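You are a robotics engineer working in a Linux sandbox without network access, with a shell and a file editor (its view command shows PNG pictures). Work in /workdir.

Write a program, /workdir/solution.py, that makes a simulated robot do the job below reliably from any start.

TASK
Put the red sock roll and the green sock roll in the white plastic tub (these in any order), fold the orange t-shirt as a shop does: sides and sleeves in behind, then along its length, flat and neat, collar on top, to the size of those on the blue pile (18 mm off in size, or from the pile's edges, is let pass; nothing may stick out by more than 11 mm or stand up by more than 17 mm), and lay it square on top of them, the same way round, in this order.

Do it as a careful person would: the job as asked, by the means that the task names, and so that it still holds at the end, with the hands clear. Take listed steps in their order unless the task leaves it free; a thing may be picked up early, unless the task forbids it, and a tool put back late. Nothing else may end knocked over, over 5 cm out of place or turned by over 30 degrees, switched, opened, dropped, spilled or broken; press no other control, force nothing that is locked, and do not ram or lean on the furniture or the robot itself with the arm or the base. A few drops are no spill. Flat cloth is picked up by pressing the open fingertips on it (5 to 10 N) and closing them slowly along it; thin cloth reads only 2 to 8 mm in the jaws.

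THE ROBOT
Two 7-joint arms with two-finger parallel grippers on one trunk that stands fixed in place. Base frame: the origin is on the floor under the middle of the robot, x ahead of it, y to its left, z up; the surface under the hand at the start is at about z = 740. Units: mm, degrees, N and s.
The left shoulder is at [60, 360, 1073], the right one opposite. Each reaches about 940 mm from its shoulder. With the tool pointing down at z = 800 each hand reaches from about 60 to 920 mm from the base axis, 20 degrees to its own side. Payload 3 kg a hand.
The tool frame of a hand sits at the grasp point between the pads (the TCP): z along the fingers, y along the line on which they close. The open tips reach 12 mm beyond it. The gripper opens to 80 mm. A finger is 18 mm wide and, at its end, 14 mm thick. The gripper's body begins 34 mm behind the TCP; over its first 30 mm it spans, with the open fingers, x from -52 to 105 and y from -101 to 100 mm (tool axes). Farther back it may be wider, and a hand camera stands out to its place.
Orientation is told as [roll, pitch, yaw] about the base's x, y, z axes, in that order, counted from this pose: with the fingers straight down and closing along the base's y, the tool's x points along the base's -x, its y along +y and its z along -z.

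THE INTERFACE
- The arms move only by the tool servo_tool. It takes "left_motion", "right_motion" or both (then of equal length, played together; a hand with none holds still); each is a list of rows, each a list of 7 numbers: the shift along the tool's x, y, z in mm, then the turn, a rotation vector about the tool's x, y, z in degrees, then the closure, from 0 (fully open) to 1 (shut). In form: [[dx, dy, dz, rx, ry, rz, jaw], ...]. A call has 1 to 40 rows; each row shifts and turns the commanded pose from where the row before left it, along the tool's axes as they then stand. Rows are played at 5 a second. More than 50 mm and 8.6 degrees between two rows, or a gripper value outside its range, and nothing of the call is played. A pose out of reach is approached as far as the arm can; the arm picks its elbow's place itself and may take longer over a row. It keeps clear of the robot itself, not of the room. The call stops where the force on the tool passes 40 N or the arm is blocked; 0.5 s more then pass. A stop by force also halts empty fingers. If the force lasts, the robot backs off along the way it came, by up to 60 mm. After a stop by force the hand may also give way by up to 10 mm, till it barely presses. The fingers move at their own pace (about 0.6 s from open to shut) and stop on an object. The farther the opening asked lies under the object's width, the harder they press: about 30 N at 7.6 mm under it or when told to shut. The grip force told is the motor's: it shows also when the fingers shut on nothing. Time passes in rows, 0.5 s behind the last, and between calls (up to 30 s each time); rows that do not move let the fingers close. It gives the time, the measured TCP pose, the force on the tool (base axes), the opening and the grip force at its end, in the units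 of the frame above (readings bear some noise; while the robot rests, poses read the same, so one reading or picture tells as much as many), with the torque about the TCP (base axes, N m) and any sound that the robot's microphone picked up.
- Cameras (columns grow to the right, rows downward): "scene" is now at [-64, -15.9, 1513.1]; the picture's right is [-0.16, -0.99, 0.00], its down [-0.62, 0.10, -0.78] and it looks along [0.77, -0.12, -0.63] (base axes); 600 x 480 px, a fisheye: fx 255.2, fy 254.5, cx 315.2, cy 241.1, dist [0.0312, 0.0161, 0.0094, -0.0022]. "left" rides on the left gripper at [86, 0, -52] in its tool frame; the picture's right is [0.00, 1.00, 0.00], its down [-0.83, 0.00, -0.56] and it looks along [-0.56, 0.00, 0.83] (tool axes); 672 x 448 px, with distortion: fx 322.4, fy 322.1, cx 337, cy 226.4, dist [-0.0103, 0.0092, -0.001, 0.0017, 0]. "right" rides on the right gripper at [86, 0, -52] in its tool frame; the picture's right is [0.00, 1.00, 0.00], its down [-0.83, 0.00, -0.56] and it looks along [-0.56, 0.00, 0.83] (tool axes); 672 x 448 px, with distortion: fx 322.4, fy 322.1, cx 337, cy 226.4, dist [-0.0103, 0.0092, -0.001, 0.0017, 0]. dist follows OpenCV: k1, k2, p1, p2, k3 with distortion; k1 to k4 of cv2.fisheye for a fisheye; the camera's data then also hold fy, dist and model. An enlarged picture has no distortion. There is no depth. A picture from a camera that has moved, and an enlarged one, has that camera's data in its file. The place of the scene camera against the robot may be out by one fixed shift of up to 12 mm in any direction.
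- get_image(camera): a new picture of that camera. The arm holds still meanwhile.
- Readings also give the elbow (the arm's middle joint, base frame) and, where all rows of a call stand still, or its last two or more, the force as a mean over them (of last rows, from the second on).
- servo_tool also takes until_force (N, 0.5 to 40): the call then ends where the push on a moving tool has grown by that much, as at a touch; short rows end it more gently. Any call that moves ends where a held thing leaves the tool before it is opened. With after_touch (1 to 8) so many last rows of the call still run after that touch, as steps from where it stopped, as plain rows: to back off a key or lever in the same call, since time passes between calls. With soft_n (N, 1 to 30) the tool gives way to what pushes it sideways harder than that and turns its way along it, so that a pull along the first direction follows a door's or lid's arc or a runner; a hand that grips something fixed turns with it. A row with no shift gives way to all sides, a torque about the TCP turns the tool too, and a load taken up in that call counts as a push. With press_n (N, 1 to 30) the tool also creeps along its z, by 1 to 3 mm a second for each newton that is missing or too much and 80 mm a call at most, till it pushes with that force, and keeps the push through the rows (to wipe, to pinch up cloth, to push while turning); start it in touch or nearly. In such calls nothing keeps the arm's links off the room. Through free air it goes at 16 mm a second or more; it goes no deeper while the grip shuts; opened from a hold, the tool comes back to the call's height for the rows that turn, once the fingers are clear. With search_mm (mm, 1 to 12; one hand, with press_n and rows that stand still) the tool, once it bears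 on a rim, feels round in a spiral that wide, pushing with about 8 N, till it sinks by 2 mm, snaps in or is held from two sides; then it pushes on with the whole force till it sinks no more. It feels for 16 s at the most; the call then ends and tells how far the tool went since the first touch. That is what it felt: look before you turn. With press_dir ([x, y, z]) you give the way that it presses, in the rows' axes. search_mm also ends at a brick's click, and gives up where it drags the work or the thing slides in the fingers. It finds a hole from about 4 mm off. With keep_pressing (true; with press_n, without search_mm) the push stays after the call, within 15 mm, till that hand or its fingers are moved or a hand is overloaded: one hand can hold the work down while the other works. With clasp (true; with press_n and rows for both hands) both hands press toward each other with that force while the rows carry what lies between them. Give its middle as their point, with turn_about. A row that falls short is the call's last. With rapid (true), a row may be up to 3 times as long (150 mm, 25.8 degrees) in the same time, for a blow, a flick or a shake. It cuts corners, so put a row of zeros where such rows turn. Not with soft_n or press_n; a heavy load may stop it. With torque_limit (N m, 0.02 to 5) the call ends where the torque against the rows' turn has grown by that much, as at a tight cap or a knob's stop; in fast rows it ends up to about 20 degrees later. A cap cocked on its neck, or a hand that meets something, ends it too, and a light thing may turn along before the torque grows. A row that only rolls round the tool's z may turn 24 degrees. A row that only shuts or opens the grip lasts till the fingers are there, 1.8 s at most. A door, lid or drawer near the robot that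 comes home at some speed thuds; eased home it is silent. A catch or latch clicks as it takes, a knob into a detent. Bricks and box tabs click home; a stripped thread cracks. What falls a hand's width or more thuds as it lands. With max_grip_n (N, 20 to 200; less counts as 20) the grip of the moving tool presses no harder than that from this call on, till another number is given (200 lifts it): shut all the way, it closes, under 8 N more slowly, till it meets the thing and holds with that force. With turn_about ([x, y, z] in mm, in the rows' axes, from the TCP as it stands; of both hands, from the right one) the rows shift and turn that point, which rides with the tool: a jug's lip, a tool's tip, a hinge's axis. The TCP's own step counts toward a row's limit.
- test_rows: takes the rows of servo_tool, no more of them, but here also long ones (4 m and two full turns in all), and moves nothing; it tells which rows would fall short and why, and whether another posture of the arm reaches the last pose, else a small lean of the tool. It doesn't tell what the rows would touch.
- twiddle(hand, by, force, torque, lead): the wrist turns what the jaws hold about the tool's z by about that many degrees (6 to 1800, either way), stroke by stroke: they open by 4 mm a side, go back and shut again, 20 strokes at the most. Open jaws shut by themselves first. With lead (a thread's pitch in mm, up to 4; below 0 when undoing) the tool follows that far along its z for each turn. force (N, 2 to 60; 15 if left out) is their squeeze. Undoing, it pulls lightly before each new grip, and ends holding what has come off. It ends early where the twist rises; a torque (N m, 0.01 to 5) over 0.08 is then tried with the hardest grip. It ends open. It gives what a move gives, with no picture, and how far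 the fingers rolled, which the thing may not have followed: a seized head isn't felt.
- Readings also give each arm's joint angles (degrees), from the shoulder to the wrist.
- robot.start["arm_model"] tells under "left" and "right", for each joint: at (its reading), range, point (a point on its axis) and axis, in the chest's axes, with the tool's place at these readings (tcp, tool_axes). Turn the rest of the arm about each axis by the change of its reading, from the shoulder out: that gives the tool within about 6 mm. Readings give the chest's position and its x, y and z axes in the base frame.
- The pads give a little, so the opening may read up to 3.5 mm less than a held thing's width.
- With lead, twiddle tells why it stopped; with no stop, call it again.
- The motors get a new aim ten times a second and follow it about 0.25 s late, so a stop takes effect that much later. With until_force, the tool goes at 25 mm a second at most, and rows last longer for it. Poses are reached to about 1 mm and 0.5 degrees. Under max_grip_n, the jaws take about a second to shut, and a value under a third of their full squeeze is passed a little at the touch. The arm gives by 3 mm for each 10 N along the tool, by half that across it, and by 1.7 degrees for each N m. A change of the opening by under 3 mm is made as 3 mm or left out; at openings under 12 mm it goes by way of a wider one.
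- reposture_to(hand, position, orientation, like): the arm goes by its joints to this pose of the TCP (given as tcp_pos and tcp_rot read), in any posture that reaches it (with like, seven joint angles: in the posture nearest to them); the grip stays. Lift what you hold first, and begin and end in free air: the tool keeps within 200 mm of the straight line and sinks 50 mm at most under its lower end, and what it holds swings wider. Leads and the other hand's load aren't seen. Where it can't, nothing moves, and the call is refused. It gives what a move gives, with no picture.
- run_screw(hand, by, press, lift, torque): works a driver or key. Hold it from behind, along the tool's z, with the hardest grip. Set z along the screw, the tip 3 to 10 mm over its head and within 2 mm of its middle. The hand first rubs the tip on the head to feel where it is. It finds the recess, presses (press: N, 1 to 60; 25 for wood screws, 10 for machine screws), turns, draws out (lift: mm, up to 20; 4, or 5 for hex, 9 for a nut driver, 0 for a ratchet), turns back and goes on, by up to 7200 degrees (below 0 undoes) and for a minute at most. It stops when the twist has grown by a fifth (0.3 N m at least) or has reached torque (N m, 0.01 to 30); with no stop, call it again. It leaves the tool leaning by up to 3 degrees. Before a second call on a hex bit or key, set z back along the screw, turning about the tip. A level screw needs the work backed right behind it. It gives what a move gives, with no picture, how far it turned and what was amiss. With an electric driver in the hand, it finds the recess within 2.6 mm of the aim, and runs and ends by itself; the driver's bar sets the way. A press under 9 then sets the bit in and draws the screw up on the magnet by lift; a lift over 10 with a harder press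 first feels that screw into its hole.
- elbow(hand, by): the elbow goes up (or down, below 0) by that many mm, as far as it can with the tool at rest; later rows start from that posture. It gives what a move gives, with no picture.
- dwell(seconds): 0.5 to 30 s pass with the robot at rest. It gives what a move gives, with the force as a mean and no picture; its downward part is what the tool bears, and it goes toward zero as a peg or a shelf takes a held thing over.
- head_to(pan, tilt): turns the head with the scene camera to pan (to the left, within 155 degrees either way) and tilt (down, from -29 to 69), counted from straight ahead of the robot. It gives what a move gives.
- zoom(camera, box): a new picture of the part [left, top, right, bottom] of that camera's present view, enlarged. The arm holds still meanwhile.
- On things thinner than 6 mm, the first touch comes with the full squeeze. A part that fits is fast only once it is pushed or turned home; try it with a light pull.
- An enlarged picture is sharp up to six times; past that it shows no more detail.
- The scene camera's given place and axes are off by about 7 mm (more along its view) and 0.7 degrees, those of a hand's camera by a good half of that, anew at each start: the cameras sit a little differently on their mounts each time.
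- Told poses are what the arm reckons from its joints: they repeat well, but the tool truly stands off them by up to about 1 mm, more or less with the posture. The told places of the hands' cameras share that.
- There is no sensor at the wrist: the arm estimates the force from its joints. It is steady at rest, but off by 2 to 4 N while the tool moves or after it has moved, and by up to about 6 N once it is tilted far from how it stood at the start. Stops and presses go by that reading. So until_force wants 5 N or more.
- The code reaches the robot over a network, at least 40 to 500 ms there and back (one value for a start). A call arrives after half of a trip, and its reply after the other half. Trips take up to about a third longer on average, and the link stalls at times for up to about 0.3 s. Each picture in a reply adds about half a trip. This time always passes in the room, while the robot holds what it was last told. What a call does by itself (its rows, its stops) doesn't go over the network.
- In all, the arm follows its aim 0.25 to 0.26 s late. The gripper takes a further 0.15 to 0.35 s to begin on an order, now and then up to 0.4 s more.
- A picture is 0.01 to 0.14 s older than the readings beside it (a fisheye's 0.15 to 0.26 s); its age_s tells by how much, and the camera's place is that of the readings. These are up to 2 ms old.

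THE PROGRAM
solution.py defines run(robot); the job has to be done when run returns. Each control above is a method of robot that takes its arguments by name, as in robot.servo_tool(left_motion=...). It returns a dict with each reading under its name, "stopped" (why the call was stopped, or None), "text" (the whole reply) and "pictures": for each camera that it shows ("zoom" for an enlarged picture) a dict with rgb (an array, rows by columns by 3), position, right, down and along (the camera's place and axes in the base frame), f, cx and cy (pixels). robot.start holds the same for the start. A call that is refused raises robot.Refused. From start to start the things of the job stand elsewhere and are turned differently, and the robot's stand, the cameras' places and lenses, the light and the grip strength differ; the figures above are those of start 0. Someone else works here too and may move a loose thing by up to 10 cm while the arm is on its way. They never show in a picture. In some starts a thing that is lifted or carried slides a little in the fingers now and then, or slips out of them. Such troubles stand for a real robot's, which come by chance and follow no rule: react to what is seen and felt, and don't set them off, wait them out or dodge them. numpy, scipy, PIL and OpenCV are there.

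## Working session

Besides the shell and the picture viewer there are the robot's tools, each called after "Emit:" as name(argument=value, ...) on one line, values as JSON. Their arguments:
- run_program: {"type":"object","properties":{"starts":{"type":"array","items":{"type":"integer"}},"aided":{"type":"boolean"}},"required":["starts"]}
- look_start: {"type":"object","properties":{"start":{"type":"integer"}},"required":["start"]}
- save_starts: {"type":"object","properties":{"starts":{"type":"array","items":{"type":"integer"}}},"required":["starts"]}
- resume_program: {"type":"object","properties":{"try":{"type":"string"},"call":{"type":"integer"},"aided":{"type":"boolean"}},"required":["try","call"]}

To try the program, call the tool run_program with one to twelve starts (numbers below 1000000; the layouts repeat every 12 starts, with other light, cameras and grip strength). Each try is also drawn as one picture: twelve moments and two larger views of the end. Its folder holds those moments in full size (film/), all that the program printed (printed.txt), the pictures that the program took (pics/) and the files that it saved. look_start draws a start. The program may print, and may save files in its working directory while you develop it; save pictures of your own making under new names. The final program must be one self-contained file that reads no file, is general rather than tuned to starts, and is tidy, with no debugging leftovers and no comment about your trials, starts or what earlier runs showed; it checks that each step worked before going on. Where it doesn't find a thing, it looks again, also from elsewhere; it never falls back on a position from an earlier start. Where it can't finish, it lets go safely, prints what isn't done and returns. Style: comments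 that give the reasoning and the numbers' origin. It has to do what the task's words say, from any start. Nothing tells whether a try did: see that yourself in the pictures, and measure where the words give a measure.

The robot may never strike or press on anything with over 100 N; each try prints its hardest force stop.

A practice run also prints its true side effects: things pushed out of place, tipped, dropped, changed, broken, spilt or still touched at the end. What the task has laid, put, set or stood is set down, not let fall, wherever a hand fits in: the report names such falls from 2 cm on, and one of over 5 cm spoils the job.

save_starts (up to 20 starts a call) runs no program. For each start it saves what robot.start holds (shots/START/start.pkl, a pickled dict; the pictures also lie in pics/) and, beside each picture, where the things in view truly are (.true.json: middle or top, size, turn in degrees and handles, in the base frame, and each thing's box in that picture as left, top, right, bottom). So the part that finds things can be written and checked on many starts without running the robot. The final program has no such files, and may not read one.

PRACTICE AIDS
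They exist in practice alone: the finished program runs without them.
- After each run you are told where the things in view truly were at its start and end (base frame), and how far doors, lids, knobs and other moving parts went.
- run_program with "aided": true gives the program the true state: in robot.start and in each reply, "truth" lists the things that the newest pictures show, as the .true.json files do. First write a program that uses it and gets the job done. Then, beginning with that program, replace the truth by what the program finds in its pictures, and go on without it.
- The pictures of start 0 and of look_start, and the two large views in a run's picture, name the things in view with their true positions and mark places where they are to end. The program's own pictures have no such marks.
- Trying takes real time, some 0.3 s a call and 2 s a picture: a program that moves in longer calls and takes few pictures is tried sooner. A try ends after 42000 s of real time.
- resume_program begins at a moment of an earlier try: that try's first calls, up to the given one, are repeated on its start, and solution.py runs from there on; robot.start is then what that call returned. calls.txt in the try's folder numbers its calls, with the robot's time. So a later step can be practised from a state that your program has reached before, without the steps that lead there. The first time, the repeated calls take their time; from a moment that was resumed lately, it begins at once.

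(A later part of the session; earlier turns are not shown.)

View /workdir/view/a.png

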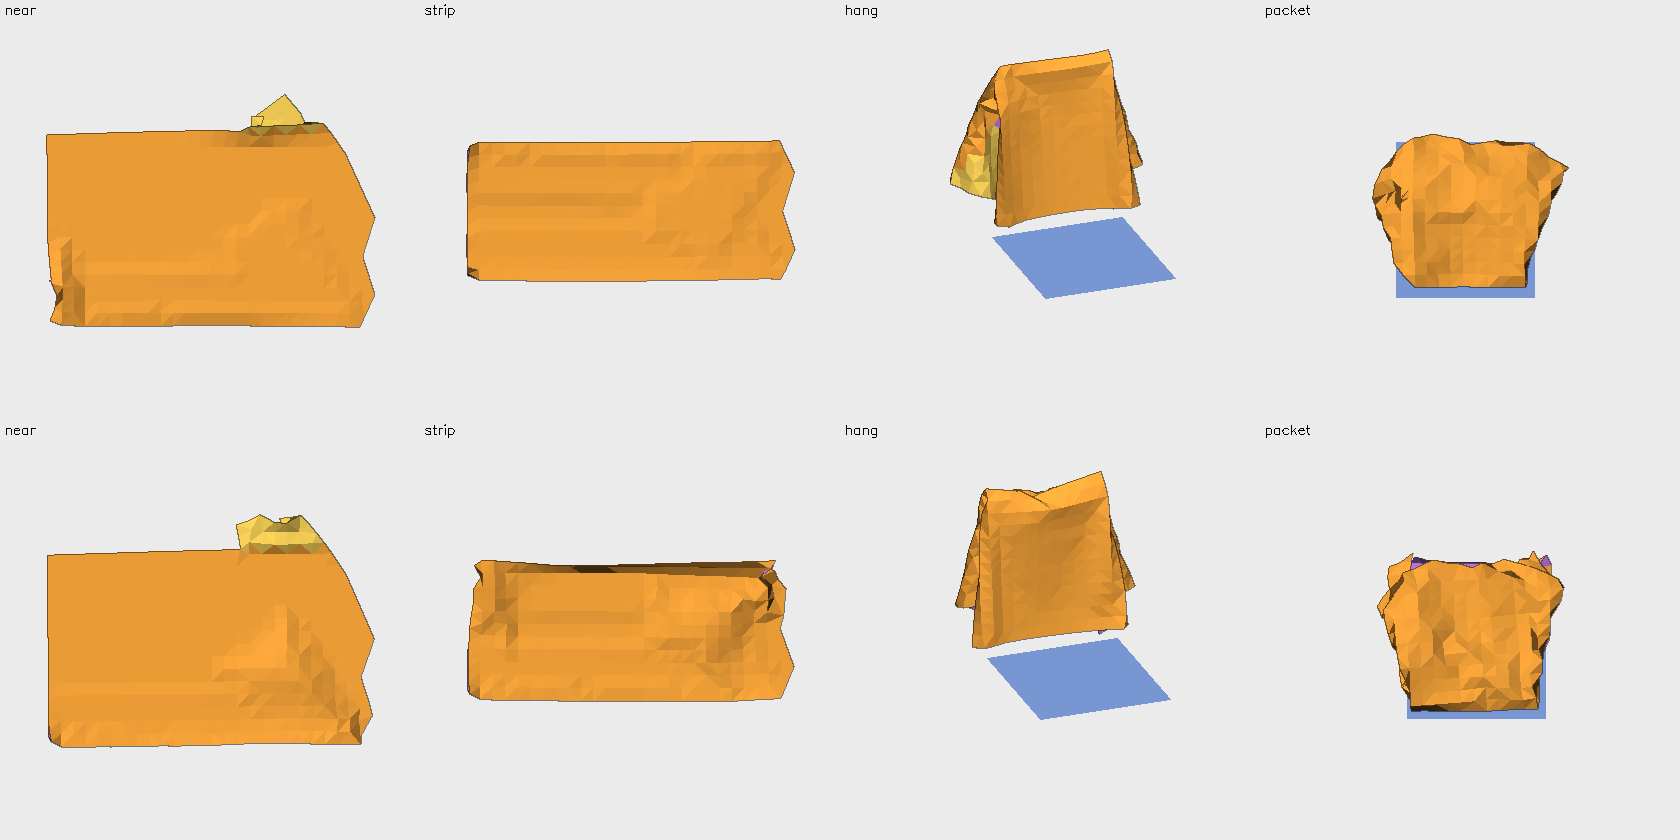

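```bash
cd /workdir && ls -la . src sim && wc -l src/*.py sim/*.py
```

```text
.:
total 180
drwxr-xr-x 15 agent agent 4096 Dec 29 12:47 .
drwxr-xr-x 22 root  root  4096 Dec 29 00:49 ..
drwxr-xr-x  2 agent agent 4096 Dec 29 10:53 __pycache__
-rwxr-xr-x  1 agent agent  163 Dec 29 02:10 build.sh
-rw-r--r--  1 agent agent 1793 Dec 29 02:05 colstat.py
-rw-r--r--  1 agent agent  496 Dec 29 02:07 dev.py
-rw-r--r--  1 agent agent  111 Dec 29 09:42 ed.py
-rw-r--r--  1 agent agent 6290 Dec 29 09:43 fake.py
-rw-r--r--  1 agent agent 1823 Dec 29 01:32 kin.py
-rw-r--r--  1 agent agent  687 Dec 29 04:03 layouts.py
-rw-r--r--  1 agent agent  171 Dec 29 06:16 mkstate.py
-rw-r--r--  1 agent agent  778 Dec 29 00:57 mont.py
-rw-r--r--  1 agent agent 1251 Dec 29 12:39 packet.py
drwxr-xr-x  2 agent agent 4096 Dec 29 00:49 pics
-rw-r--r--  1 agent agent 1019 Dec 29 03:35 planview.py
-rw-r--r--  1 agent agent  931 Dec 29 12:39 pv9.py
drwxr-xr-x 83 agent agent 4096 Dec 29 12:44 runs
drwxr-xr-x 22 agent agent 4096 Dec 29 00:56 shots
-rw-r--r--  1 agent agent  665 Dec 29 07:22 show.py
drwxr-xr-x  2 agent agent 4096 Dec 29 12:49 sim
-rw-r--r--  1 agent agent  193 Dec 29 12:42 solution.py
drwxr-xr-x  2 agent agent 4096 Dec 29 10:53 src
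drwxr-xr-x  2 agent agent 4096 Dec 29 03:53 src_v1
drwxr-xr-x  2 agent agent 4096 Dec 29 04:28 src_v2
drwxr-xr-x  2 agent agent 4096 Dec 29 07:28 src_v3
drwxr-xr-x  2 agent agent 4096 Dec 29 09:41 src_v4
drwxr-xr-x  2 agent agent 4096 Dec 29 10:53 src_v5
-rw-r--r--  1 agent agent  735 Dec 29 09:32 stage.py
drwxr-xr-x  3 agent agent 4096 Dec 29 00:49 start0
-rw-r--r--  1 agent agent  757 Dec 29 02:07 t1.py
-rw-r--r--  1 agent agent  260 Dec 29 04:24 t_e.py
-rw-r--r--  1 agent agent 1073 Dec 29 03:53 t_edges.py
-rw-r--r--  1 agent agent 1059 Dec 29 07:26 t_face.py
-rw-r--r--  1 agent agent  266 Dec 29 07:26 t_face2.py
-rw-r--r--  1 agent agent  890 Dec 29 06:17 t_fake7.py
-rw-r--r--  1 agent agent  877 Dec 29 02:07 t_find.py
-rw-r--r--  1 agent agent  467 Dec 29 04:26 t_fit.py
-rw-r--r--  1 agent agent  440 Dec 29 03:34 t_hang.py
-rw-r--r--  1 agent agent  489 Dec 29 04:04 t_reach.py
-rw-r--r--  1 agent agent 1003 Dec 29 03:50 t_tub.py
-rw-r--r--  1 agent agent 1166 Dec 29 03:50 t_wood.py
drwxr-xr-x  2 agent agent 4096 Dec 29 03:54 view

sim:
total 28
drwxr-xr-x  2 agent agent 4096 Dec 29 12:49 .
drwxr-xr-x 15 agent agent 4096 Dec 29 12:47 ..
-rw-r--r--  1 agent agent 9710 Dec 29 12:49 cloth.py
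-rw-r--r--  1 agent agent 3295 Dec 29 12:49 e1.py
-rw-r--r--  1 agent agent  217 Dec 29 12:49 join.py

src:
total 156
drwxr-xr-x  2 agent agent  4096 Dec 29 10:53 .
drwxr-xr-x 15 agent agent  4096 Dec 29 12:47 ..
-rw-r--r--  1 agent agent  2414 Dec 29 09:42 a_head.py
-rw-r--r--  1 agent agent  7672 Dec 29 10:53 b_arms.py
-rw-r--r--  1 agent agent  6297 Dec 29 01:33 base0.py
-rw-r--r--  1 agent agent 11721 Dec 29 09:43 c_vision.py
-rw-r--r--  1 agent agent  6585 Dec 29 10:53 d_cell.py
-rw-r--r--  1 agent agent  5377 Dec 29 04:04 e_socks.py
-rw-r--r--  1 agent agent  6757 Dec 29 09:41 f_outline.py
-rw-r--r--  1 agent agent  4804 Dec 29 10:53 g_cloth.py
-rw-r--r--  1 agent agent 10130 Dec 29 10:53 h_open.py
-rw-r--r--  1 agent agent  6233 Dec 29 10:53 i_fold.py
-rw-r--r--  1 agent agent  4366 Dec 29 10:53 spy.py
-rw-r--r--  1 agent agent  1019 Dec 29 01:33 starts.py
-rw-r--r--  1 agent agent   959 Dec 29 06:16 state.py
-rw-r--r--  1 agent agent  1123 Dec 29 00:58 x1.py
-rw-r--r--  1 agent agent  2302 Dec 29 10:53 x10.py
-rw-r--r--  1 agent agent  1217 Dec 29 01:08 x2.py
-rw-r--r--  1 agent agent  2952 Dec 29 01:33 x3.py
-rw-r--r--  1 agent agent  4735 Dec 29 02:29 x4.py
-rw-r--r--  1 agent agent  2004 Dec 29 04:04 x5.py
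-rw-r--r--  1 agent agent  2954 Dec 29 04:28 x6.py
-rw-r--r--  1 agent agent  2618 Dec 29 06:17 x7.py
-rw-r--r--  1 agent agent  2272 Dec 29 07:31 x8.py
-rw-r--r--  1 agent agent  4499 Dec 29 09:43 x9.py
    70 src/a_head.py
   169 src/b_arms.py
   117 src/base0.py
   233 src/c_vision.py
   126 src/d_cell.py
   106 src/e_socks.py
   126 src/f_outline.py
    99 src/g_cloth.py
   185 src/h_open.py
   118 src/i_fold.py
    64 src/spy.py
     1 src/starts.py
     3 src/state.py
    16 src/x1.py
    49 src/x10.py
    19 src/x2.py
    36 src/x3.py
    58 src/x4.py
    32 src/x5.py
    43 src/x6.py
    45 src/x7.py
    47 src/x8.py
    74 src/x9.py
   130 sim/cloth.py
    42 sim/e1.py
     4 sim/join.py
  2012 total
```

```bash
cd /workdir && cat src/a_head.py src/b_arms.py src/g_cloth.py
```

```text
"""Put two sock rolls in the tub, fold the orange t-shirt and lay it on the blue pile."""
import cv2
import numpy as np
from scipy.ndimage import binary_fill_holes, map_coordinates
from scipy.optimize import least_squares
from scipy.spatial.transform import Rotation

HANDS = ("left", "right")
OTHER = {"left": "right", "right": "left"}
SIDE = {"left": 1.0, "right": -1.0}           # sign of the arm's side along the base's y

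TABLE = 740.0                                 # height of the top, from the robot's description
TIPS = 12.0                                   # the finger tips reach this far beyond the TCP
SHUT = 0.0                                    # jaw openings are given in mm throughout
OPEN = 80.0


class Trouble(Exception):
    """A step did not work and there is no safe way to go on with it."""


class Lost(Exception):
    """The shirt is out of reach for good."""


def unit(v):
    v = np.asarray(v, float)
    return v / (np.linalg.norm(v) + 1e-9)


def heading(degrees):
    return np.array([np.cos(np.radians(degrees)), np.sin(np.radians(degrees))])


def bearing(v):
    return float(np.degrees(np.arctan2(v[1], v[0])))


def across(v):
    """The flat vector a quarter turn to the left of v."""
    return np.array([-v[1], v[0]], float)


def wrap(degrees, period=360.0):
    return (degrees + period / 2) % period - period / 2


class Box:
    """An upright box on the table: middle, bearing of its length, length, width, top height."""

    def __init__(self, middle, turn, length, width, top):
        self.middle, self.turn = np.asarray(middle, float), turn
        self.length, self.width, self.top = length, width, top

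    def moved(self, middle, turn):
        return Box(middle, turn, self.length, self.width, self.top)

    def local(self, points):
        d = np.asarray(points, float)[..., :2] - self.middle
        return d @ heading(self.turn), d @ across(heading(self.turn))

    def gap(self, points):
        """Flat distance of points from the box, below zero inside it."""
        a, b = self.local(points)
        a, b = np.abs(a) - self.length / 2, np.abs(b) - self.width / 2
        return np.hypot(np.maximum(a, 0), np.maximum(b, 0)) + np.minimum(np.maximum(a, b), 0)

    def corners(self):
        a, b = heading(self.turn) * self.length / 2, across(heading(self.turn)) * self.width / 2
        return self.middle + np.array([a + b, a - b, -a - b, -a + b])


# ---------------------------------------------------------------- arms
# A pose is [x, y, z, yaw, lean x, lean y, opening]. The place is that between the finger tips.
# The fingers point down, are turned by yaw about the vertical, and their tips are then swung by
# the lean (degrees) toward that flat direction. Unlike a rotation matrix this keeps count of
# which way round the wrist is wound. The camera is on the side opposite to heading(yaw).

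DOWN = np.diag([-1.0, 1.0, -1.0])             # tool axes with the fingers down and yaw 0
ROW_SHIFT, ROW_TURN = 47.0, 8.3               # just under the limits of a row, 50 mm and 8.6 degrees
# From the arm model: the wrist centre lies 219 mm behind the tips and 88 mm to the side, and is
# 719 mm from the shoulder with the elbow straight. The margin keeps the elbow a little bent.
WRIST_BACK, WRIST_ASIDE, WRIST_REACH = 219.0, 88.0, 706.0


def shoulder(hand):
    return np.array([60.0, 360.0 * SIDE[hand], 1073.0])


def pose(xy, z, yaw=0.0, opening=OPEN, lean=(0.0, 0.0)):
    return np.array([xy[0], xy[1], z, yaw, lean[0], lean[1], opening], float)


def changed(p, xy=None, z=None, yaw=None, opening=None, lean=None):
    """A copy of pose p with the named parts replaced."""
    return pose(p[:2] if xy is None else xy, p[2] if z is None else z, p[3] if yaw is None else yaw,
                p[6] if opening is None else opening, p[4:6] if lean is None else lean)


def swing(lean):
    return Rotation.from_rotvec([lean[1], -lean[0], 0.0], degrees=True).as_matrix()


def tool_axes(p):
    return swing(p[4:6]) @ Rotation.from_euler("z", p[3], degrees=True).as_matrix() @ DOWN


def tcp(p):
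    return p[:3] - TIPS * tool_axes(p)[:, 2]


def wrist_distance(hand, p):
    along = tool_axes(p)[:, 2]
    out = p[:3] - WRIST_BACK * along - shoulder(hand)
    return np.linalg.norm(out - WRIST_ASIDE * unit(out - (out @ along) * along))


def reachable(hand, p):
    """Pose p, leaned away from the shoulder as the arm's length needs, with the gripper's body off the table."""
    away = unit(p[:2] - shoulder(hand)[:2])
    for extra in range(71):
        q = changed(p, lean=p[4:6] + extra * away)
        if wrist_distance(hand, q) <= WRIST_REACH:
            return changed(q, z=q[2] + max(0.0, TABLE + 4 - body_points(q)[:, 2].min()))
    raise Trouble("the %s hand cannot reach %s" % (hand, np.round(p[:3])))


def yaw_fits(hand, xy, yaw):
    """The last joint turns 209 degrees one way and 119 the other, counted from the arm's plane."""
    turn = (yaw - bearing(np.asarray(xy) - shoulder(hand)[:2])) * SIDE[hand]
    return -197.0 < turn < 107.0


# The underside of the gripper's body and of its camera, in the tool's axes.
BODY = np.array([(x, y, -34.0) for x in (-34, 0, 34) for y in np.linspace(-101, 101, 9)]
                + [(-52, y, -50.0) for y in (-40, 0, 40)]
                + [(x, y, -34.0) for x in (65, 85, 105) for y in (-25, 0, 25)])


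def body_points(p):
    return tcp(p) + BODY @ tool_axes(p).T


def clearance(p, boxes):
    """Least distance of the hand, but for its tips, from the table and from the boxes on it."""
    fingers = [(x, s * (p[6] / 2 + d), z) for x in (-10, 10) for s in (-1, 1) for d, z in ((16, 0.0), (32, -22.0))]
    points = tcp(p) + np.vstack([BODY, fingers]) @ tool_axes(p).T
    least = points[:, 2].min() - TABLE
    for box in boxes:
        least = min(least, np.maximum(box.gap(points), points[:, 2] - box.top).min())
    return least


class Arms:
    """Moves both hands through poses given in the base frame."""

    def __init__(self, robot):
        self.robot = robot
        self.now = robot.start
        self.yaw = {h: 0.0 for h in HANDS}
        self.opening = {h: min(self.width(h), OPEN) for h in HANDS}

    def width(self, hand):
        return self.now[hand + "_width"]

    def force(self, hand):
        return np.array(self.now[hand + "_ft_force"], float)

    def holds(self, hand):
        """Cloth reads 2 to 8 mm in shut jaws, empty ones read 0."""
        return self.opening[hand] == SHUT and self.width(hand) > 0.8

    def at(self, hand):
        """The measured pose, with the opening last asked for."""
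        axes = Rotation.from_euler("xyz", self.now[hand + "_tcp_rot"], degrees=True).as_matrix() @ DOWN
        lean = unit(axes[:2, 2]) * np.degrees(np.arccos(np.clip(-axes[2, 2], -1, 1)))
        yaw = bearing((swing(lean).T @ axes @ DOWN)[:2, 0])
        yaw = self.yaw[hand] + wrap(yaw - self.yaw[hand])
        return np.array([*(self.now[hand + "_tcp_pos"] + TIPS * axes[:, 2]), yaw, *lean, self.opening[hand]])

    def _rows(self, hand, poses):
        rows, last = [], self.at(hand)
        for p in poses:
            axes = tool_axes(last)
            turn = Rotation.from_matrix(axes.T @ tool_axes(p)).as_rotvec(degrees=True)
            rows.append([float(v) for v in (*(axes.T @ (tcp(p) - tcp(last))), *turn, np.clip(1 - p[6] / OPEN, 0, 1))])
            last = p
        return rows

    def _leg(self, begin, end, rows, speed):
        """Equal steps for all hands from one set of poses to the next, each within a row's limits."""
        for hand in begin:
            rows = max(rows, int(np.ceil(np.linalg.norm(end[hand][:3] - begin[hand][:3]) / speed)))
        while True:
            steps = {}
            for hand in begin:
                line = [begin[hand] + (end[hand] - begin[hand]) * k / rows for k in range(rows + 1)]
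                steps[hand] = [line[0]] + [reachable(hand, p) for p in line[1:]]
            turn = max(np.degrees(Rotation.from_matrix(tool_axes(p).T @ tool_axes(q)).magnitude())
                       for s in steps.values() for p, q in zip(s, s[1:]))
            wound = max(abs(end[h][3] - begin[h][3]) / rows for h in begin)
            if max(turn, wound) <= ROW_TURN or rows > 60:
                return {hand: s[1:] for hand, s in steps.items()}
            rows += 1

    def go(self, *legs, **options):
        """Play legs, each {hand: pose} with an optional "speed" (mm a row) or least number of "rows".

        A hand that a leg does not name stays where it is. Returns False if a call was cut short.
        """
        hands = [h for h in HANDS if any(h in leg for leg in legs)]
        path = {h: [] for h in hands}
        last = {h: self.at(h) for h in hands}
        for leg in legs:
            end = {h: leg.get(h, last[h]) for h in hands}
            steps = self._leg(last, end, leg.get("rows", 1), leg.get("speed", ROW_SHIFT))
            for hand in hands:
                path[hand] += steps[hand]
                last[hand] = steps[hand][-1]
        for k in range(0, len(path[hands[0]]), 40):
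            part = {h: path[h][k:k + 40] for h in hands}
            self.now = self.robot.servo_tool(**{h + "_motion": self._rows(h, part[h]) for h in hands}, **options)
            off = {h: np.linalg.norm([tcp(p) - self.now[h + "_tcp_pos"] for p in part[h]], axis=1) for h in hands}
            cut = bool(self.now["stopped"]) or "out of reach" in self.now["text"]
            reached = int(np.argmin(sum(off.values()))) if cut else -1
            for hand in hands:
                self.yaw[hand], self.opening[hand] = part[hand][reached][3], round(part[hand][reached][6], 3)
            if cut:
                return False
        return True

    def must(self, *legs, **options):
        if not self.go(*legs, **options):
            raise Trouble("a move was cut short: %s" % (self.now["stopped"] or "out of reach"))

    def raise_elbows(self):
        """The elbows drift from move to move. At their highest they leave the most room between the arms."""
        for hand in HANDS:
            self.now = self.robot.elbow(hand=hand, by=200)


# ---------------------------------------------------------------- handling cloth

PINCH_FORCE = 8.0                             # flat cloth wants 5 to 10 N
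PINCH = 40.0                                  # opening that gathers a ridge of 20 mm between the pads
RIDGE = PINCH / 2
LOOSE = 48.0                                  # opening that lets a bunch of cloth go
AJAR = 16.0                                   # and one that just frees a ridge


def touching(p, level=TABLE):
    """Pose p at the height at which the lowest corner of its fingers, 18 by 14 mm, meets the level."""
    axes = tool_axes(p)
    return changed(p, z=level + 9 * abs(axes[2, 0]) + (p[6] / 2 + 14) * abs(axes[2, 1]))


def pinch_pose(cell, hand, xy, ridge, opening=PINCH, slack=0.0):
    """The best pose that pinches up a ridge with about that bearing at the flat point xy.

    The hand leans where reach or the things on the table ask for it, rather about the line of
    closing than along it, since both tips should touch.
    """
    options = [(abs(tilt) + 3 * abs(cant) + 0.8 * abs(off) + 0.1 * abs(yaw - ridge), yaw, tilt, cant)
               for off in np.arange(-slack, slack + 1, 10.0) for k in range(-2, 3)
               for yaw in [ridge + off + 180 * k] if yaw_fits(hand, xy, yaw)
               for tilt in range(-36, 21, 4) for cant in (-12, -6, 0, 6, 12)]
    for _, yaw, tilt, cant in sorted(options):
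        p = touching(pose(xy, TABLE, yaw, opening, tilt * heading(yaw) + cant * across(heading(yaw))))
        if wrist_distance(hand, p) <= WRIST_REACH and clearance(p, cell.obstacles()) >= 5:
            return p
    raise Trouble("the %s hand cannot pinch at %s" % (hand, np.round(xy)))


def pinch(cell, **grips):
    """Press the open tips on the cloth and shut them. A hand that caught nothing tries again, wider and slower."""
    arms = cell.arms

    def above(height, speed, **change):
        return {**{h: changed(p, z=p[2] + height, **change) for h, p in grips.items()}, "speed": speed}

    arms.must(above(85, ROW_SHIFT), above(35, 25), above(8, 14))
    for closing_rows, next_opening in ((1, 46.0), (3, 58.0), (3, None)):
        here = {h: arms.at(h) for h in grips}
        # Pressing creeps at 16 mm a second or more. Seven rows cover the last 8 mm and build up the force.
        if not arms.go({**here, "rows": 7}, {**{h: changed(p, opening=SHUT) for h, p in here.items()}, "rows": closing_rows},
                       press_n=PINCH_FORCE):
            arms.go({h: changed(arms.at(h), opening=SHUT) for h in grips})
        grips = {h: p for h, p in grips.items() if not arms.holds(h)}
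        if not grips:
            return
        if next_opening:
            arms.must(above(8, 14, opening=SHUT), above(8, 14, opening=next_opening))
    raise Trouble("a pinch caught no cloth")


def pinch_tip(cell, hand, tip, inward):
    """Take a corner of the shirt, with the ridge running into the cloth."""
    ridge = -90 * SIDE[hand] + wrap(bearing(inward) + 90 * SIDE[hand])
    pinch(cell, **{hand: pinch_pose(cell, hand, tip + 17 * inward, ridge, 46.0, slack=40.0)})


def carry(cell, *legs, **options):
    """Move hands that hold the shirt, and make sure that they still do."""
    holding = [h for h in HANDS if cell.arms.holds(h)]
    done = cell.arms.go(*legs, **options)
    if not all(cell.arms.holds(h) for h in holding if cell.arms.opening[h] == SHUT):
        raise Trouble("the shirt slipped out of the fingers")
    if not done and not options:
        raise Trouble("a move with the shirt was cut short: %s" % (cell.arms.now["stopped"] or "out of reach"))
    return done


def release(poses):
    """The legs that let the cloth go at these poses and rise from it."""
    loose = {h: changed(p, opening=LOOSE) for h, p in poses.items() if h in HANDS}
    return [loose, {**{h: changed(p, z=p[2] + 40) for h, p in loose.items()}, "speed": 20},
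            {h: changed(p, z=max(p[2] + 60, CLEAR)) for h, p in loose.items()}]


def ease_off(poses):
    """The legs that let a fold go. Fingers that barely open and rise slowly do not take it along."""
    ajar = {h: changed(p, opening=AJAR) for h, p in poses.items() if h in HANDS}
    return [ajar, {**{h: changed(p, z=p[2] + 40) for h, p in ajar.items()}, "speed": 14},
            {h: changed(p, z=p[2] + 105) for h, p in ajar.items()}]


def keep_one(cell):
    """Open and park the hands, but for one that has hold of the shirt. Returns that hand, or None."""
    arms = cell.arms
    kept = next((h for h in HANDS if arms.holds(h)), None)
    idle = [h for h in HANDS if h != kept]
    arms.go({h: changed(arms.at(h), opening=OPEN) for h in idle})
    cell.travel(**{h: cell.parked(h) for h in idle})
    return kept


def look(cell, hand, y, z=TABLE + 3):
    return Sight(cell.view(hand, y), z, cell.front + 4)
```

```bash
cd /workdir && cat src/h_open.py src/i_fold.py
```

```text
# ---------------------------------------------------------------- opening the shirt out
# The lowest point of a hanging cloth is a corner, and a cloth that is trailed onto the table lies
# with that corner bare at its end. From a cuff it is the opposite corner of the hem. Held by
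# those two, the other sleeve hangs free, and its shoulder is on the same side as the hem corner.
# Held by that shoulder and that corner, the whole shirt hangs open.

DIAGONAL = 520.0                              # cuff to hem corner is 577 mm, less the grips and some slack
FOLD = 107.0                                  # half the pile's width
SHOULDER_GRIP, HEM_GRIP = (FOLD, 44.0), (FOLD, LENGTH - 14)       # a whole finger inside the edge
SIDE_SPAN = HEM_GRIP[1] - SHOULDER_GRIP[1]
CUFF_HANG = CUFF[0][0] + FOLD - RIDGE         # how low the far cuff hangs from a fold's line
BODY_HANG = HALF_WIDTH + FOLD - RIDGE         # and how low the far side of the body
FITS = 3.0                                    # a flat part fits the pattern to 1 or 2 mm, any other to 4 or more
FRONT_RING = 0.04                             # the front's collar seam reads 0.07 to 0.09, plain cloth 0.015


def empty_basket(cell):
    """Lift the heap out and trail it onto the table between the pile and the basket."""
    arms = cell.arms
    for height in (53.0, 35.0, 20.0, 20.0, None):
        picture = cell.view("left", cell.boxes["basket"].middle[1], -6.0)
        basket = cell.find("basket", "left", picture)
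        cloth = points_of(opened(plan(picture, TABLE + 40, coloured(picture, "orange")) > 0.5, 5))
        cloth = cloth[basket.gap(cloth) < -12]
        if len(cloth) * GRID ** 2 < 400:
            return
        if height is None:
            raise Trouble("the shirt is still in the basket")
        middle = cloth[np.argmin(np.linalg.norm(cloth - cloth.mean(0), axis=1))]
        along, aside = basket.local(middle)
        middle = basket.middle + np.clip(along, -120, 120) * heading(basket.turn) + np.clip(aside, -65, 65) * across(heading(basket.turn))
        grip = pose(middle, TABLE + height, basket.turn, PINCH)
        begin = max(cell.boxes["pile"].corners()[:, 1].max() + 50, -300.0)
        last = pose((660.0, basket.corners()[:, 1].min() - 70), TABLE + 60, 0.0, SHUT)
        try:
            arms.must({"left": changed(grip, z=CLEAR), "right": cell.parked("right")}, {"left": grip, "speed": 25},
                      {"left": changed(grip, opening=SHUT)})
            if arms.holds("left"):
                # The heap hangs 250 mm low. It goes down more gently than 45 degrees, so its end trails.
                carry(cell, {"left": pose(middle, TABLE + 350, 0.0, SHUT)}, {"left": changed(last, xy=(660.0, begin), z=TABLE + 300)},
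                      {"left": changed(last, xy=(660.0, begin + 15), z=TABLE + 265)}, {"left": last, "speed": 40}, *release({"left": last}))
        except Trouble as trouble:
            print("emptying the basket:", trouble)
            let_go(cell)


def make_room(cell):
    """Push the basket out of the arms' way, and choose where along the table the shirt is to lie."""
    basket = cell.boxes["basket"]
    cell.move_basket(basket.moved((895 + basket.length / 2, max(basket.middle[1], 240.0)), 0.0), 25.0)
    # The hem goes as far left as the right hand can follow, unless the pile or the table's end decide.
    hem = min(max(360.0, cell.boxes["pile"].corners()[:, 1].max() + 20 + LENGTH), cell.left_edge - 30)
    cell.lane = hem - (LENGTH - HEM_GRIP[1]) - SIDE_SPAN / 2


def trail(cell, hand, *legs):
    """Hang the shirt from the hand and trail it toward the hand's side, then go on with the legs."""
    def spot(x, y, height):
        return {hand: pose((x, 20.0 + y * SIDE[hand]), TABLE + height, -55.0 * SIDE[hand], SHUT)}

    # The shirt hangs 550 mm low from a corner. The hand stays high enough to keep it off the pile.
    here = cell.arms.at(hand)
    carry(cell, {hand: changed(here, z=max(here[2], TABLE + 150)), OTHER[hand]: cell.parked(OTHER[hand])},
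          spot(700, -80, 610), {**spot(720, -110, 590), "rows": 2}, spot(690, 60, 480), spot(650, 220, 390), *legs)


def let_go(cell):
    """Lay the shirt on the middle of the table if a hand has it, and open both hands."""
    hand = keep_one(cell)
    if hand:
        last = {hand: pose((660.0, 20.0 + 100 * SIDE[hand]), TABLE + 90, -55.0 * SIDE[hand], SHUT)}
        trail(cell, hand, last, *release(last))


def take_end(cell, hand):
    """Trail the shirt from the hand and take its end with the other."""
    other, side = OTHER[hand], SIDE[hand]
    trail(cell, hand, {hand: pose((600.0, 20.0 + 330 * side), TABLE + 280, -55.0 * side, SHUT)})
    pinch_tip(cell, other, *look(cell, other, 20.0 - 80 * side, TABLE + 4).tip(heading(-100 * side)))


def pair(x, y, span, height, lead=(0.0, 0.0), yaw=85.0):
    """Both shut hands side by side about y. The left one is ahead by lead, in x and in height."""
    return {"left": pose((x + lead[0], y + span / 2), TABLE + height + lead[1], -yaw, SHUT),
            "right": pose((x, y - span / 2), TABLE + height, yaw, SHUT)}


def draw_apart(cell, place, span):
    """Lift the shirt to place(span). False if it comes taut before the hands are that far apart."""
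    arms = cell.arms
    sure = min(np.linalg.norm(arms.at("left")[:3] - arms.at("right")[:3]) + 20, span - 10)
    carry(cell, {h: changed(arms.at(h), z=max(arms.at(h)[2], TABLE + 80)) for h in HANDS}, place(sure))
    return carry(cell, {**place(span), "speed": 5}, until_force=10)


def lay_diagonal(cell, y):
    """Trail the part below the taut diagonal onto the table, away from its edge, and let the right hand go."""
    # That part hangs 340 mm low. Its end is drawn over the table's front edge, which smooths it.
    end = {"left": pose((860.0, y + 230), TABLE + 75, -85.0, SHUT), "right": pose((830.0, y - 220), TABLE + 60, 85.0, SHUT)}
    carry(cell, pair(cell.front - 40, y, DIAGONAL, 400), pair(cell.front - 40, y, DIAGONAL, 270), pair(660, y, DIAGONAL, 170),
          pair(825, y + 10, DIAGONAL - 20, 95), end, *release({"right": end["right"]}))


def find_shirt(cell):
    """A sight of the whole shirt, wherever it lies on the table."""
    for hand, y in (("right", -120.0), ("left", 150.0), ("right", -400.0), ("left", 400.0)):
        try:
            sight = look(cell, hand, y, TABLE + 6)
        except Trouble:
            continue
        middle = sight.points[:, 1].mean()
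        return sight if abs(middle - y) < 120 else look(cell, "left" if middle > 0 else "right", middle, TABLE + 6)
    raise Lost("the shirt is not on the table")


def take_by_side(cell, tries):
    """End with the right hand on a shoulder and the left on the hem corner below it."""
    arms = cell.arms
    y = max(60.0, cell.boxes["pile"].corners()[:, 1].max() + 255)
    for attempt in range(tries):
        try:
            if not any(arms.holds(h) for h in HANDS):
                pinch_tip(cell, "right", *find_shirt(cell).tip(heading(-90 + 35 * (attempt % 3))))
            hand = "right" if arms.holds("right") else "left"
            take_end(cell, hand)
            if not draw_apart(cell, lambda span: pair(720, 40, span, 420), DIAGONAL):
                # The first grip was not on a corner, but the second is.
                carry(cell, {hand: changed(arms.at(hand), opening=OPEN)}, {hand: cell.parked(hand)})
                continue
            lay_diagonal(cell, y)
            sight = look(cell, "right", y - 90)
            lie, mirror = sight.fit(SLEEVE_PART, -1, 38.0, 45.0), sight.fit(SLEEVE_PART, 1, -38.0, 45.0)
            note("sleeve", lie, mirror)
            if lie.misfit < min(mirror.misfit, FITS):
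                pinch(cell, right=pinch_pose(cell, "right", lie.at((-FOLD, SHOULDER_GRIP[1])), lie.turn, slack=30.0))
                return
            if mirror.misfit < FITS:          # the left hand had the cuff: begin again from the free sleeve
                arms.must(*release({"left": arms.at("left")}), {"left": cell.parked("left")})
                tip = mirror.at(CUFF[0])
                pinch_tip(cell, "right", tip, unit(mirror.at((200.0, 140.0)) - tip))
        except Trouble as trouble:
            print("opening the shirt:", trouble)
            keep_one(cell)
    raise Trouble("the shirt could not be opened out")


def spread(cell, lead):
    """Draw the shirt over the table's front edge, away from the robot, which smooths its near side.

    The left hand is ahead by lead along the cloth if it holds the hem's corner, not the fold's line.
    """
    def at(x, height, slope):
        return pair(cell.front + x, cell.lane, SIDE_SPAN, height, lead * heading(slope))

    draw_apart(cell, lambda span: pair(620, cell.lane, span, CUFF_HANG + 40, (0.0, lead)), SIDE_SPAN)
    end = at(300, 35, 35)
    carry(cell, at(-60, CUFF_HANG + 20, 90), at(-60, 200, 90), at(70, 120, 55), {**at(260, 70, 40), "speed": 40},
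          {**end, "speed": 25}, *release(end))


def pinch_line(cell, right, left):
    ridge = bearing(left - right)
    pinch(cell, right=pinch_pose(cell, "right", right, ridge), left=pinch_pose(cell, "left", left, ridge - 180))


def open_out(cell, tries):
    """Lay the shirt face up, collar to the right, and take it by the ends of the near fold's line."""
    cell.arms.raise_elbows()
    take_by_side(cell, tries)
    spread(cell, 60.0)
    for _ in range(3):
        sight = look(cell, "left", cell.lane - 20)
        top, hem = sight.fit(TOP_PART, -1, 90.0, 30.0), sight.fit(HEM_PART, -1, 90.0, 30.0)
        grips = top.at((-FOLD, SHOULDER_GRIP[1])), hem.at((-FOLD, HEM_GRIP[1]))
        span = np.linalg.norm(grips[1] - grips[0])
        note("spread", top, hem, span, sight.ring(top))
        if max(top.misfit, hem.misfit) > FITS + 1.5 or not SIDE_SPAN - 80 < span < SIDE_SPAN + 25:
            break
        pinch_line(cell, *grips)
        if sight.ring(top) > FRONT_RING and max(top.misfit, hem.misfit) < FITS and span > SIDE_SPAN - 25:
            return
        spread(cell, 0.0)                     # this turns the shirt over and smooths its other side
    raise Trouble("the shirt does not lie open")


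# ---------------------------------------------------------------- folding
# The shirt lies face up along the table with its collar to the right. Each fold is made the way
# it is done in the air: two hands pinch the ends of the fold's line and lift it, so that the
# part beyond hangs down, and that part is trailed under as the line is laid down again.

WIDTH = 211.0                                 # the pile's shirts look 205 to 215 mm wide
PACKET = 236.0                                # and 228 to 244 mm long
ROLL = 8.0                                    # a fold that is let go rolls out this far beyond the tips
DRAG = 25.0                                   # a laid sheet is drawn on this far, which takes its slack out
LOW = 10.0                                    # height of the tips when they let a fold go
NEAR_END, FAR_DRAG, LONG_DRAG, LONG_PINCH = 35.0, 25.0, 25.0, PINCH


def fold_near_side(cell):
    """Lift the whole shirt by the near fold's line and trail it toward the robot."""
    def at(x, height, speed=ROW_SHIFT):
        return {**pair(cell.front + x, cell.lane, SIDE_SPAN, height, yaw=90.0), "speed": speed}

    # First the front is drawn over the table's edge, which turns back a corner that lies folded on it.
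    carry(cell, at(20, 220), at(-60, CUFF_HANG + 15), at(-60, 150), at(70, 80), at(270, 70, 40), at(370, CUFF_HANG + 12))
    # On a slope of 40 degrees every part, once it has touched, has more way left than it hung low.
    end = at(NEAR_END, LOW, 16)
    carry(cell, at(378, CUFF_HANG, 15), at(345, BODY_HANG, 32), at(NEAR_END + 31, 24, 32), end, *ease_off(end))


def far_grips(cell):
    """The ends of the far fold's line, measured from the near fold."""
    sight = look(cell, "left", cell.lane - 20)
    top = sight.fit(TOP_PART, 1, 90.0, 25.0)
    span = (60.0, LENGTH - 20)
    near, far = sight.edge(top, -1, *span), sight.edge(top, 1, 260.0, span[1])
    note("near fold", top, near, far, sight.ring(top))
    if top.misfit > FITS + 0.5 or abs(near[0] + WIDTH / 2) > 30:
        raise Trouble("the near side is not folded as it should be")
    fold = top.at(np.c_[near, span])
    lie = Lie(fold[0], bearing(fold[1] - fold[0]))
    # The drag at the end of the fold draws the far edge out by more than the near fold follows.
    line = WIDTH - (FAR_DRAG - RIDGE + ROLL) + (FAR_DRAG - 7) / 2
    begin, end = sight.ends(lie, line)
    return lie.at([(line, begin + 17), (line, end - 14)])


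def fold_far_side(cell):
    """Raise the far fold's line like a lid over the near fold, and tuck the far side under it."""
    right, left = far_grips(cell)
    pinch_line(cell, right, left)
    held, inward = {h: cell.arms.at(h) for h in HANDS}, across(unit(left - right))

    def at(way, height, speed):
        # The lean lifts the far end of the gripper's body over the basket's rim.
        return {**{h: changed(p, xy=p[:2] + way * inward, z=TABLE + height, lean=-8 * inward) for h, p in held.items()}, "speed": speed}

    # The sleeve hangs 142 mm low and the body's side 49 mm. Each needs as much way to lie down again.
    end = at(RIDGE - FAR_DRAG, LOW + 1, 16)
    carry(cell, at(35, 60, 35), at(105, 140, 40), at(165, 168, 35), at(156, 148, 25), at(64, 62, 28), at(22, 24, 20), end, *ease_off(end))


def middle_grips(cell):
    """The far and the near grip for the fold across the strip."""
    sight = look(cell, "left", cell.lane - 20, TABLE + 7)
    box = box_round(sight.points, TABLE)
    lie = Lie(box.middle, 90 + wrap(box.turn - 90, 180))
    near, far = (sight.edge(lie, side, -190.0, 220.0) for side in (-1, 1))
    # The collar's tips are to end a little beyond the hem.
    middle = (sight.ends(lie, 0.0)[1] - box.length / 2) / 2 + 4
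    note("strip", box.middle, box.turn, box.length, box.width, near, far, far - near, middle)
    if np.abs(far - near - WIDTH).max() > 45 or abs(box.length - LENGTH) > 30:
        raise Trouble("the sides are not folded as they should be")
    return lie.at([(far.mean() - 14, middle), (near.mean() + 20, middle)]), box


def fold_onto_pile(cell, far, near):
    """Lift the strip by its middle, turn it and trail both halves onto the pile, the collar's on top."""
    pile = cell.boxes["pile"]
    turn, span = bearing(far - near), np.linalg.norm(far - near)
    # The wrists pass each other only if the near hand leans back.
    cell.travel(right=pose(near - (20, 150), CLEAR + 60, turn, LONG_PINCH, 20 * heading(turn)),
                left=pose(far + (0, 110), CLEAR + 60, turn - 180, LONG_PINCH))
    cell.arms.raise_elbows()
    pinch(cell, left=touching(pose(far, TABLE + 3, turn - 180, LONG_PINCH)),
          right=touching(pose(near, TABLE + 3, turn, LONG_PINCH, 20 * heading(turn))))

    def at(middle, height, angle, speed):
        half, z = span / 2 * heading(angle), pile.top + height
        return {"left": pose(middle + half, z, angle - 180, SHUT), "right": pose(middle - half, z, angle, SHUT, 20 * heading(angle)),
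                "speed": speed}

    hang, here, along, angle = (LENGTH - LONG_PINCH) / 2, (far + near) / 2, heading(pile.turn), pile.turn + 90
    last = pile.middle + (3 - PACKET / 2 + ROLL) * along
    touch = last + (hang + LONG_DRAG) * along
    carry(cell, *(at(here + (touch - here) * k, hang + 25, turn + (angle - turn) * k, 40) for k in np.linspace(0, 1, 5)))
    end = at(last, LOW + 5, angle, 14)
    carry(cell, at(touch, hang, angle, 12), at(last + 28 * along, 30, angle, 26), end, *ease_off(end))
    cell.travel(left=cell.parked("left"))


def fold_and_stack(cell, tries):
    open_out(cell, tries)
    fold_near_side(cell)
    fold_far_side(cell)
    grips, strip = middle_grips(cell)
    # The left hand reaches the pile only if that is pushed up to the shirt.
    pile = cell.find("pile", "right")
    goal = pile.moved((668.0, strip.corners()[:, 1].min() - 125), 0.0)
    if goal.middle[1] > pile.middle[1] + 20:
        cell.move_pile(goal, 22.0)
    fold_onto_pile(cell, *grips)


def put_back(cell):
    """Return what was pushed aside."""
    if "basket" in cell.home:
        cell.move_basket(cell.home["basket"], 28.0)
    if "pile" in cell.home:
        cell.boxes["full pile"] = cell.boxes["pile"]
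        cell.move_pile(cell.home["pile"], 28.0, "full pile")
```

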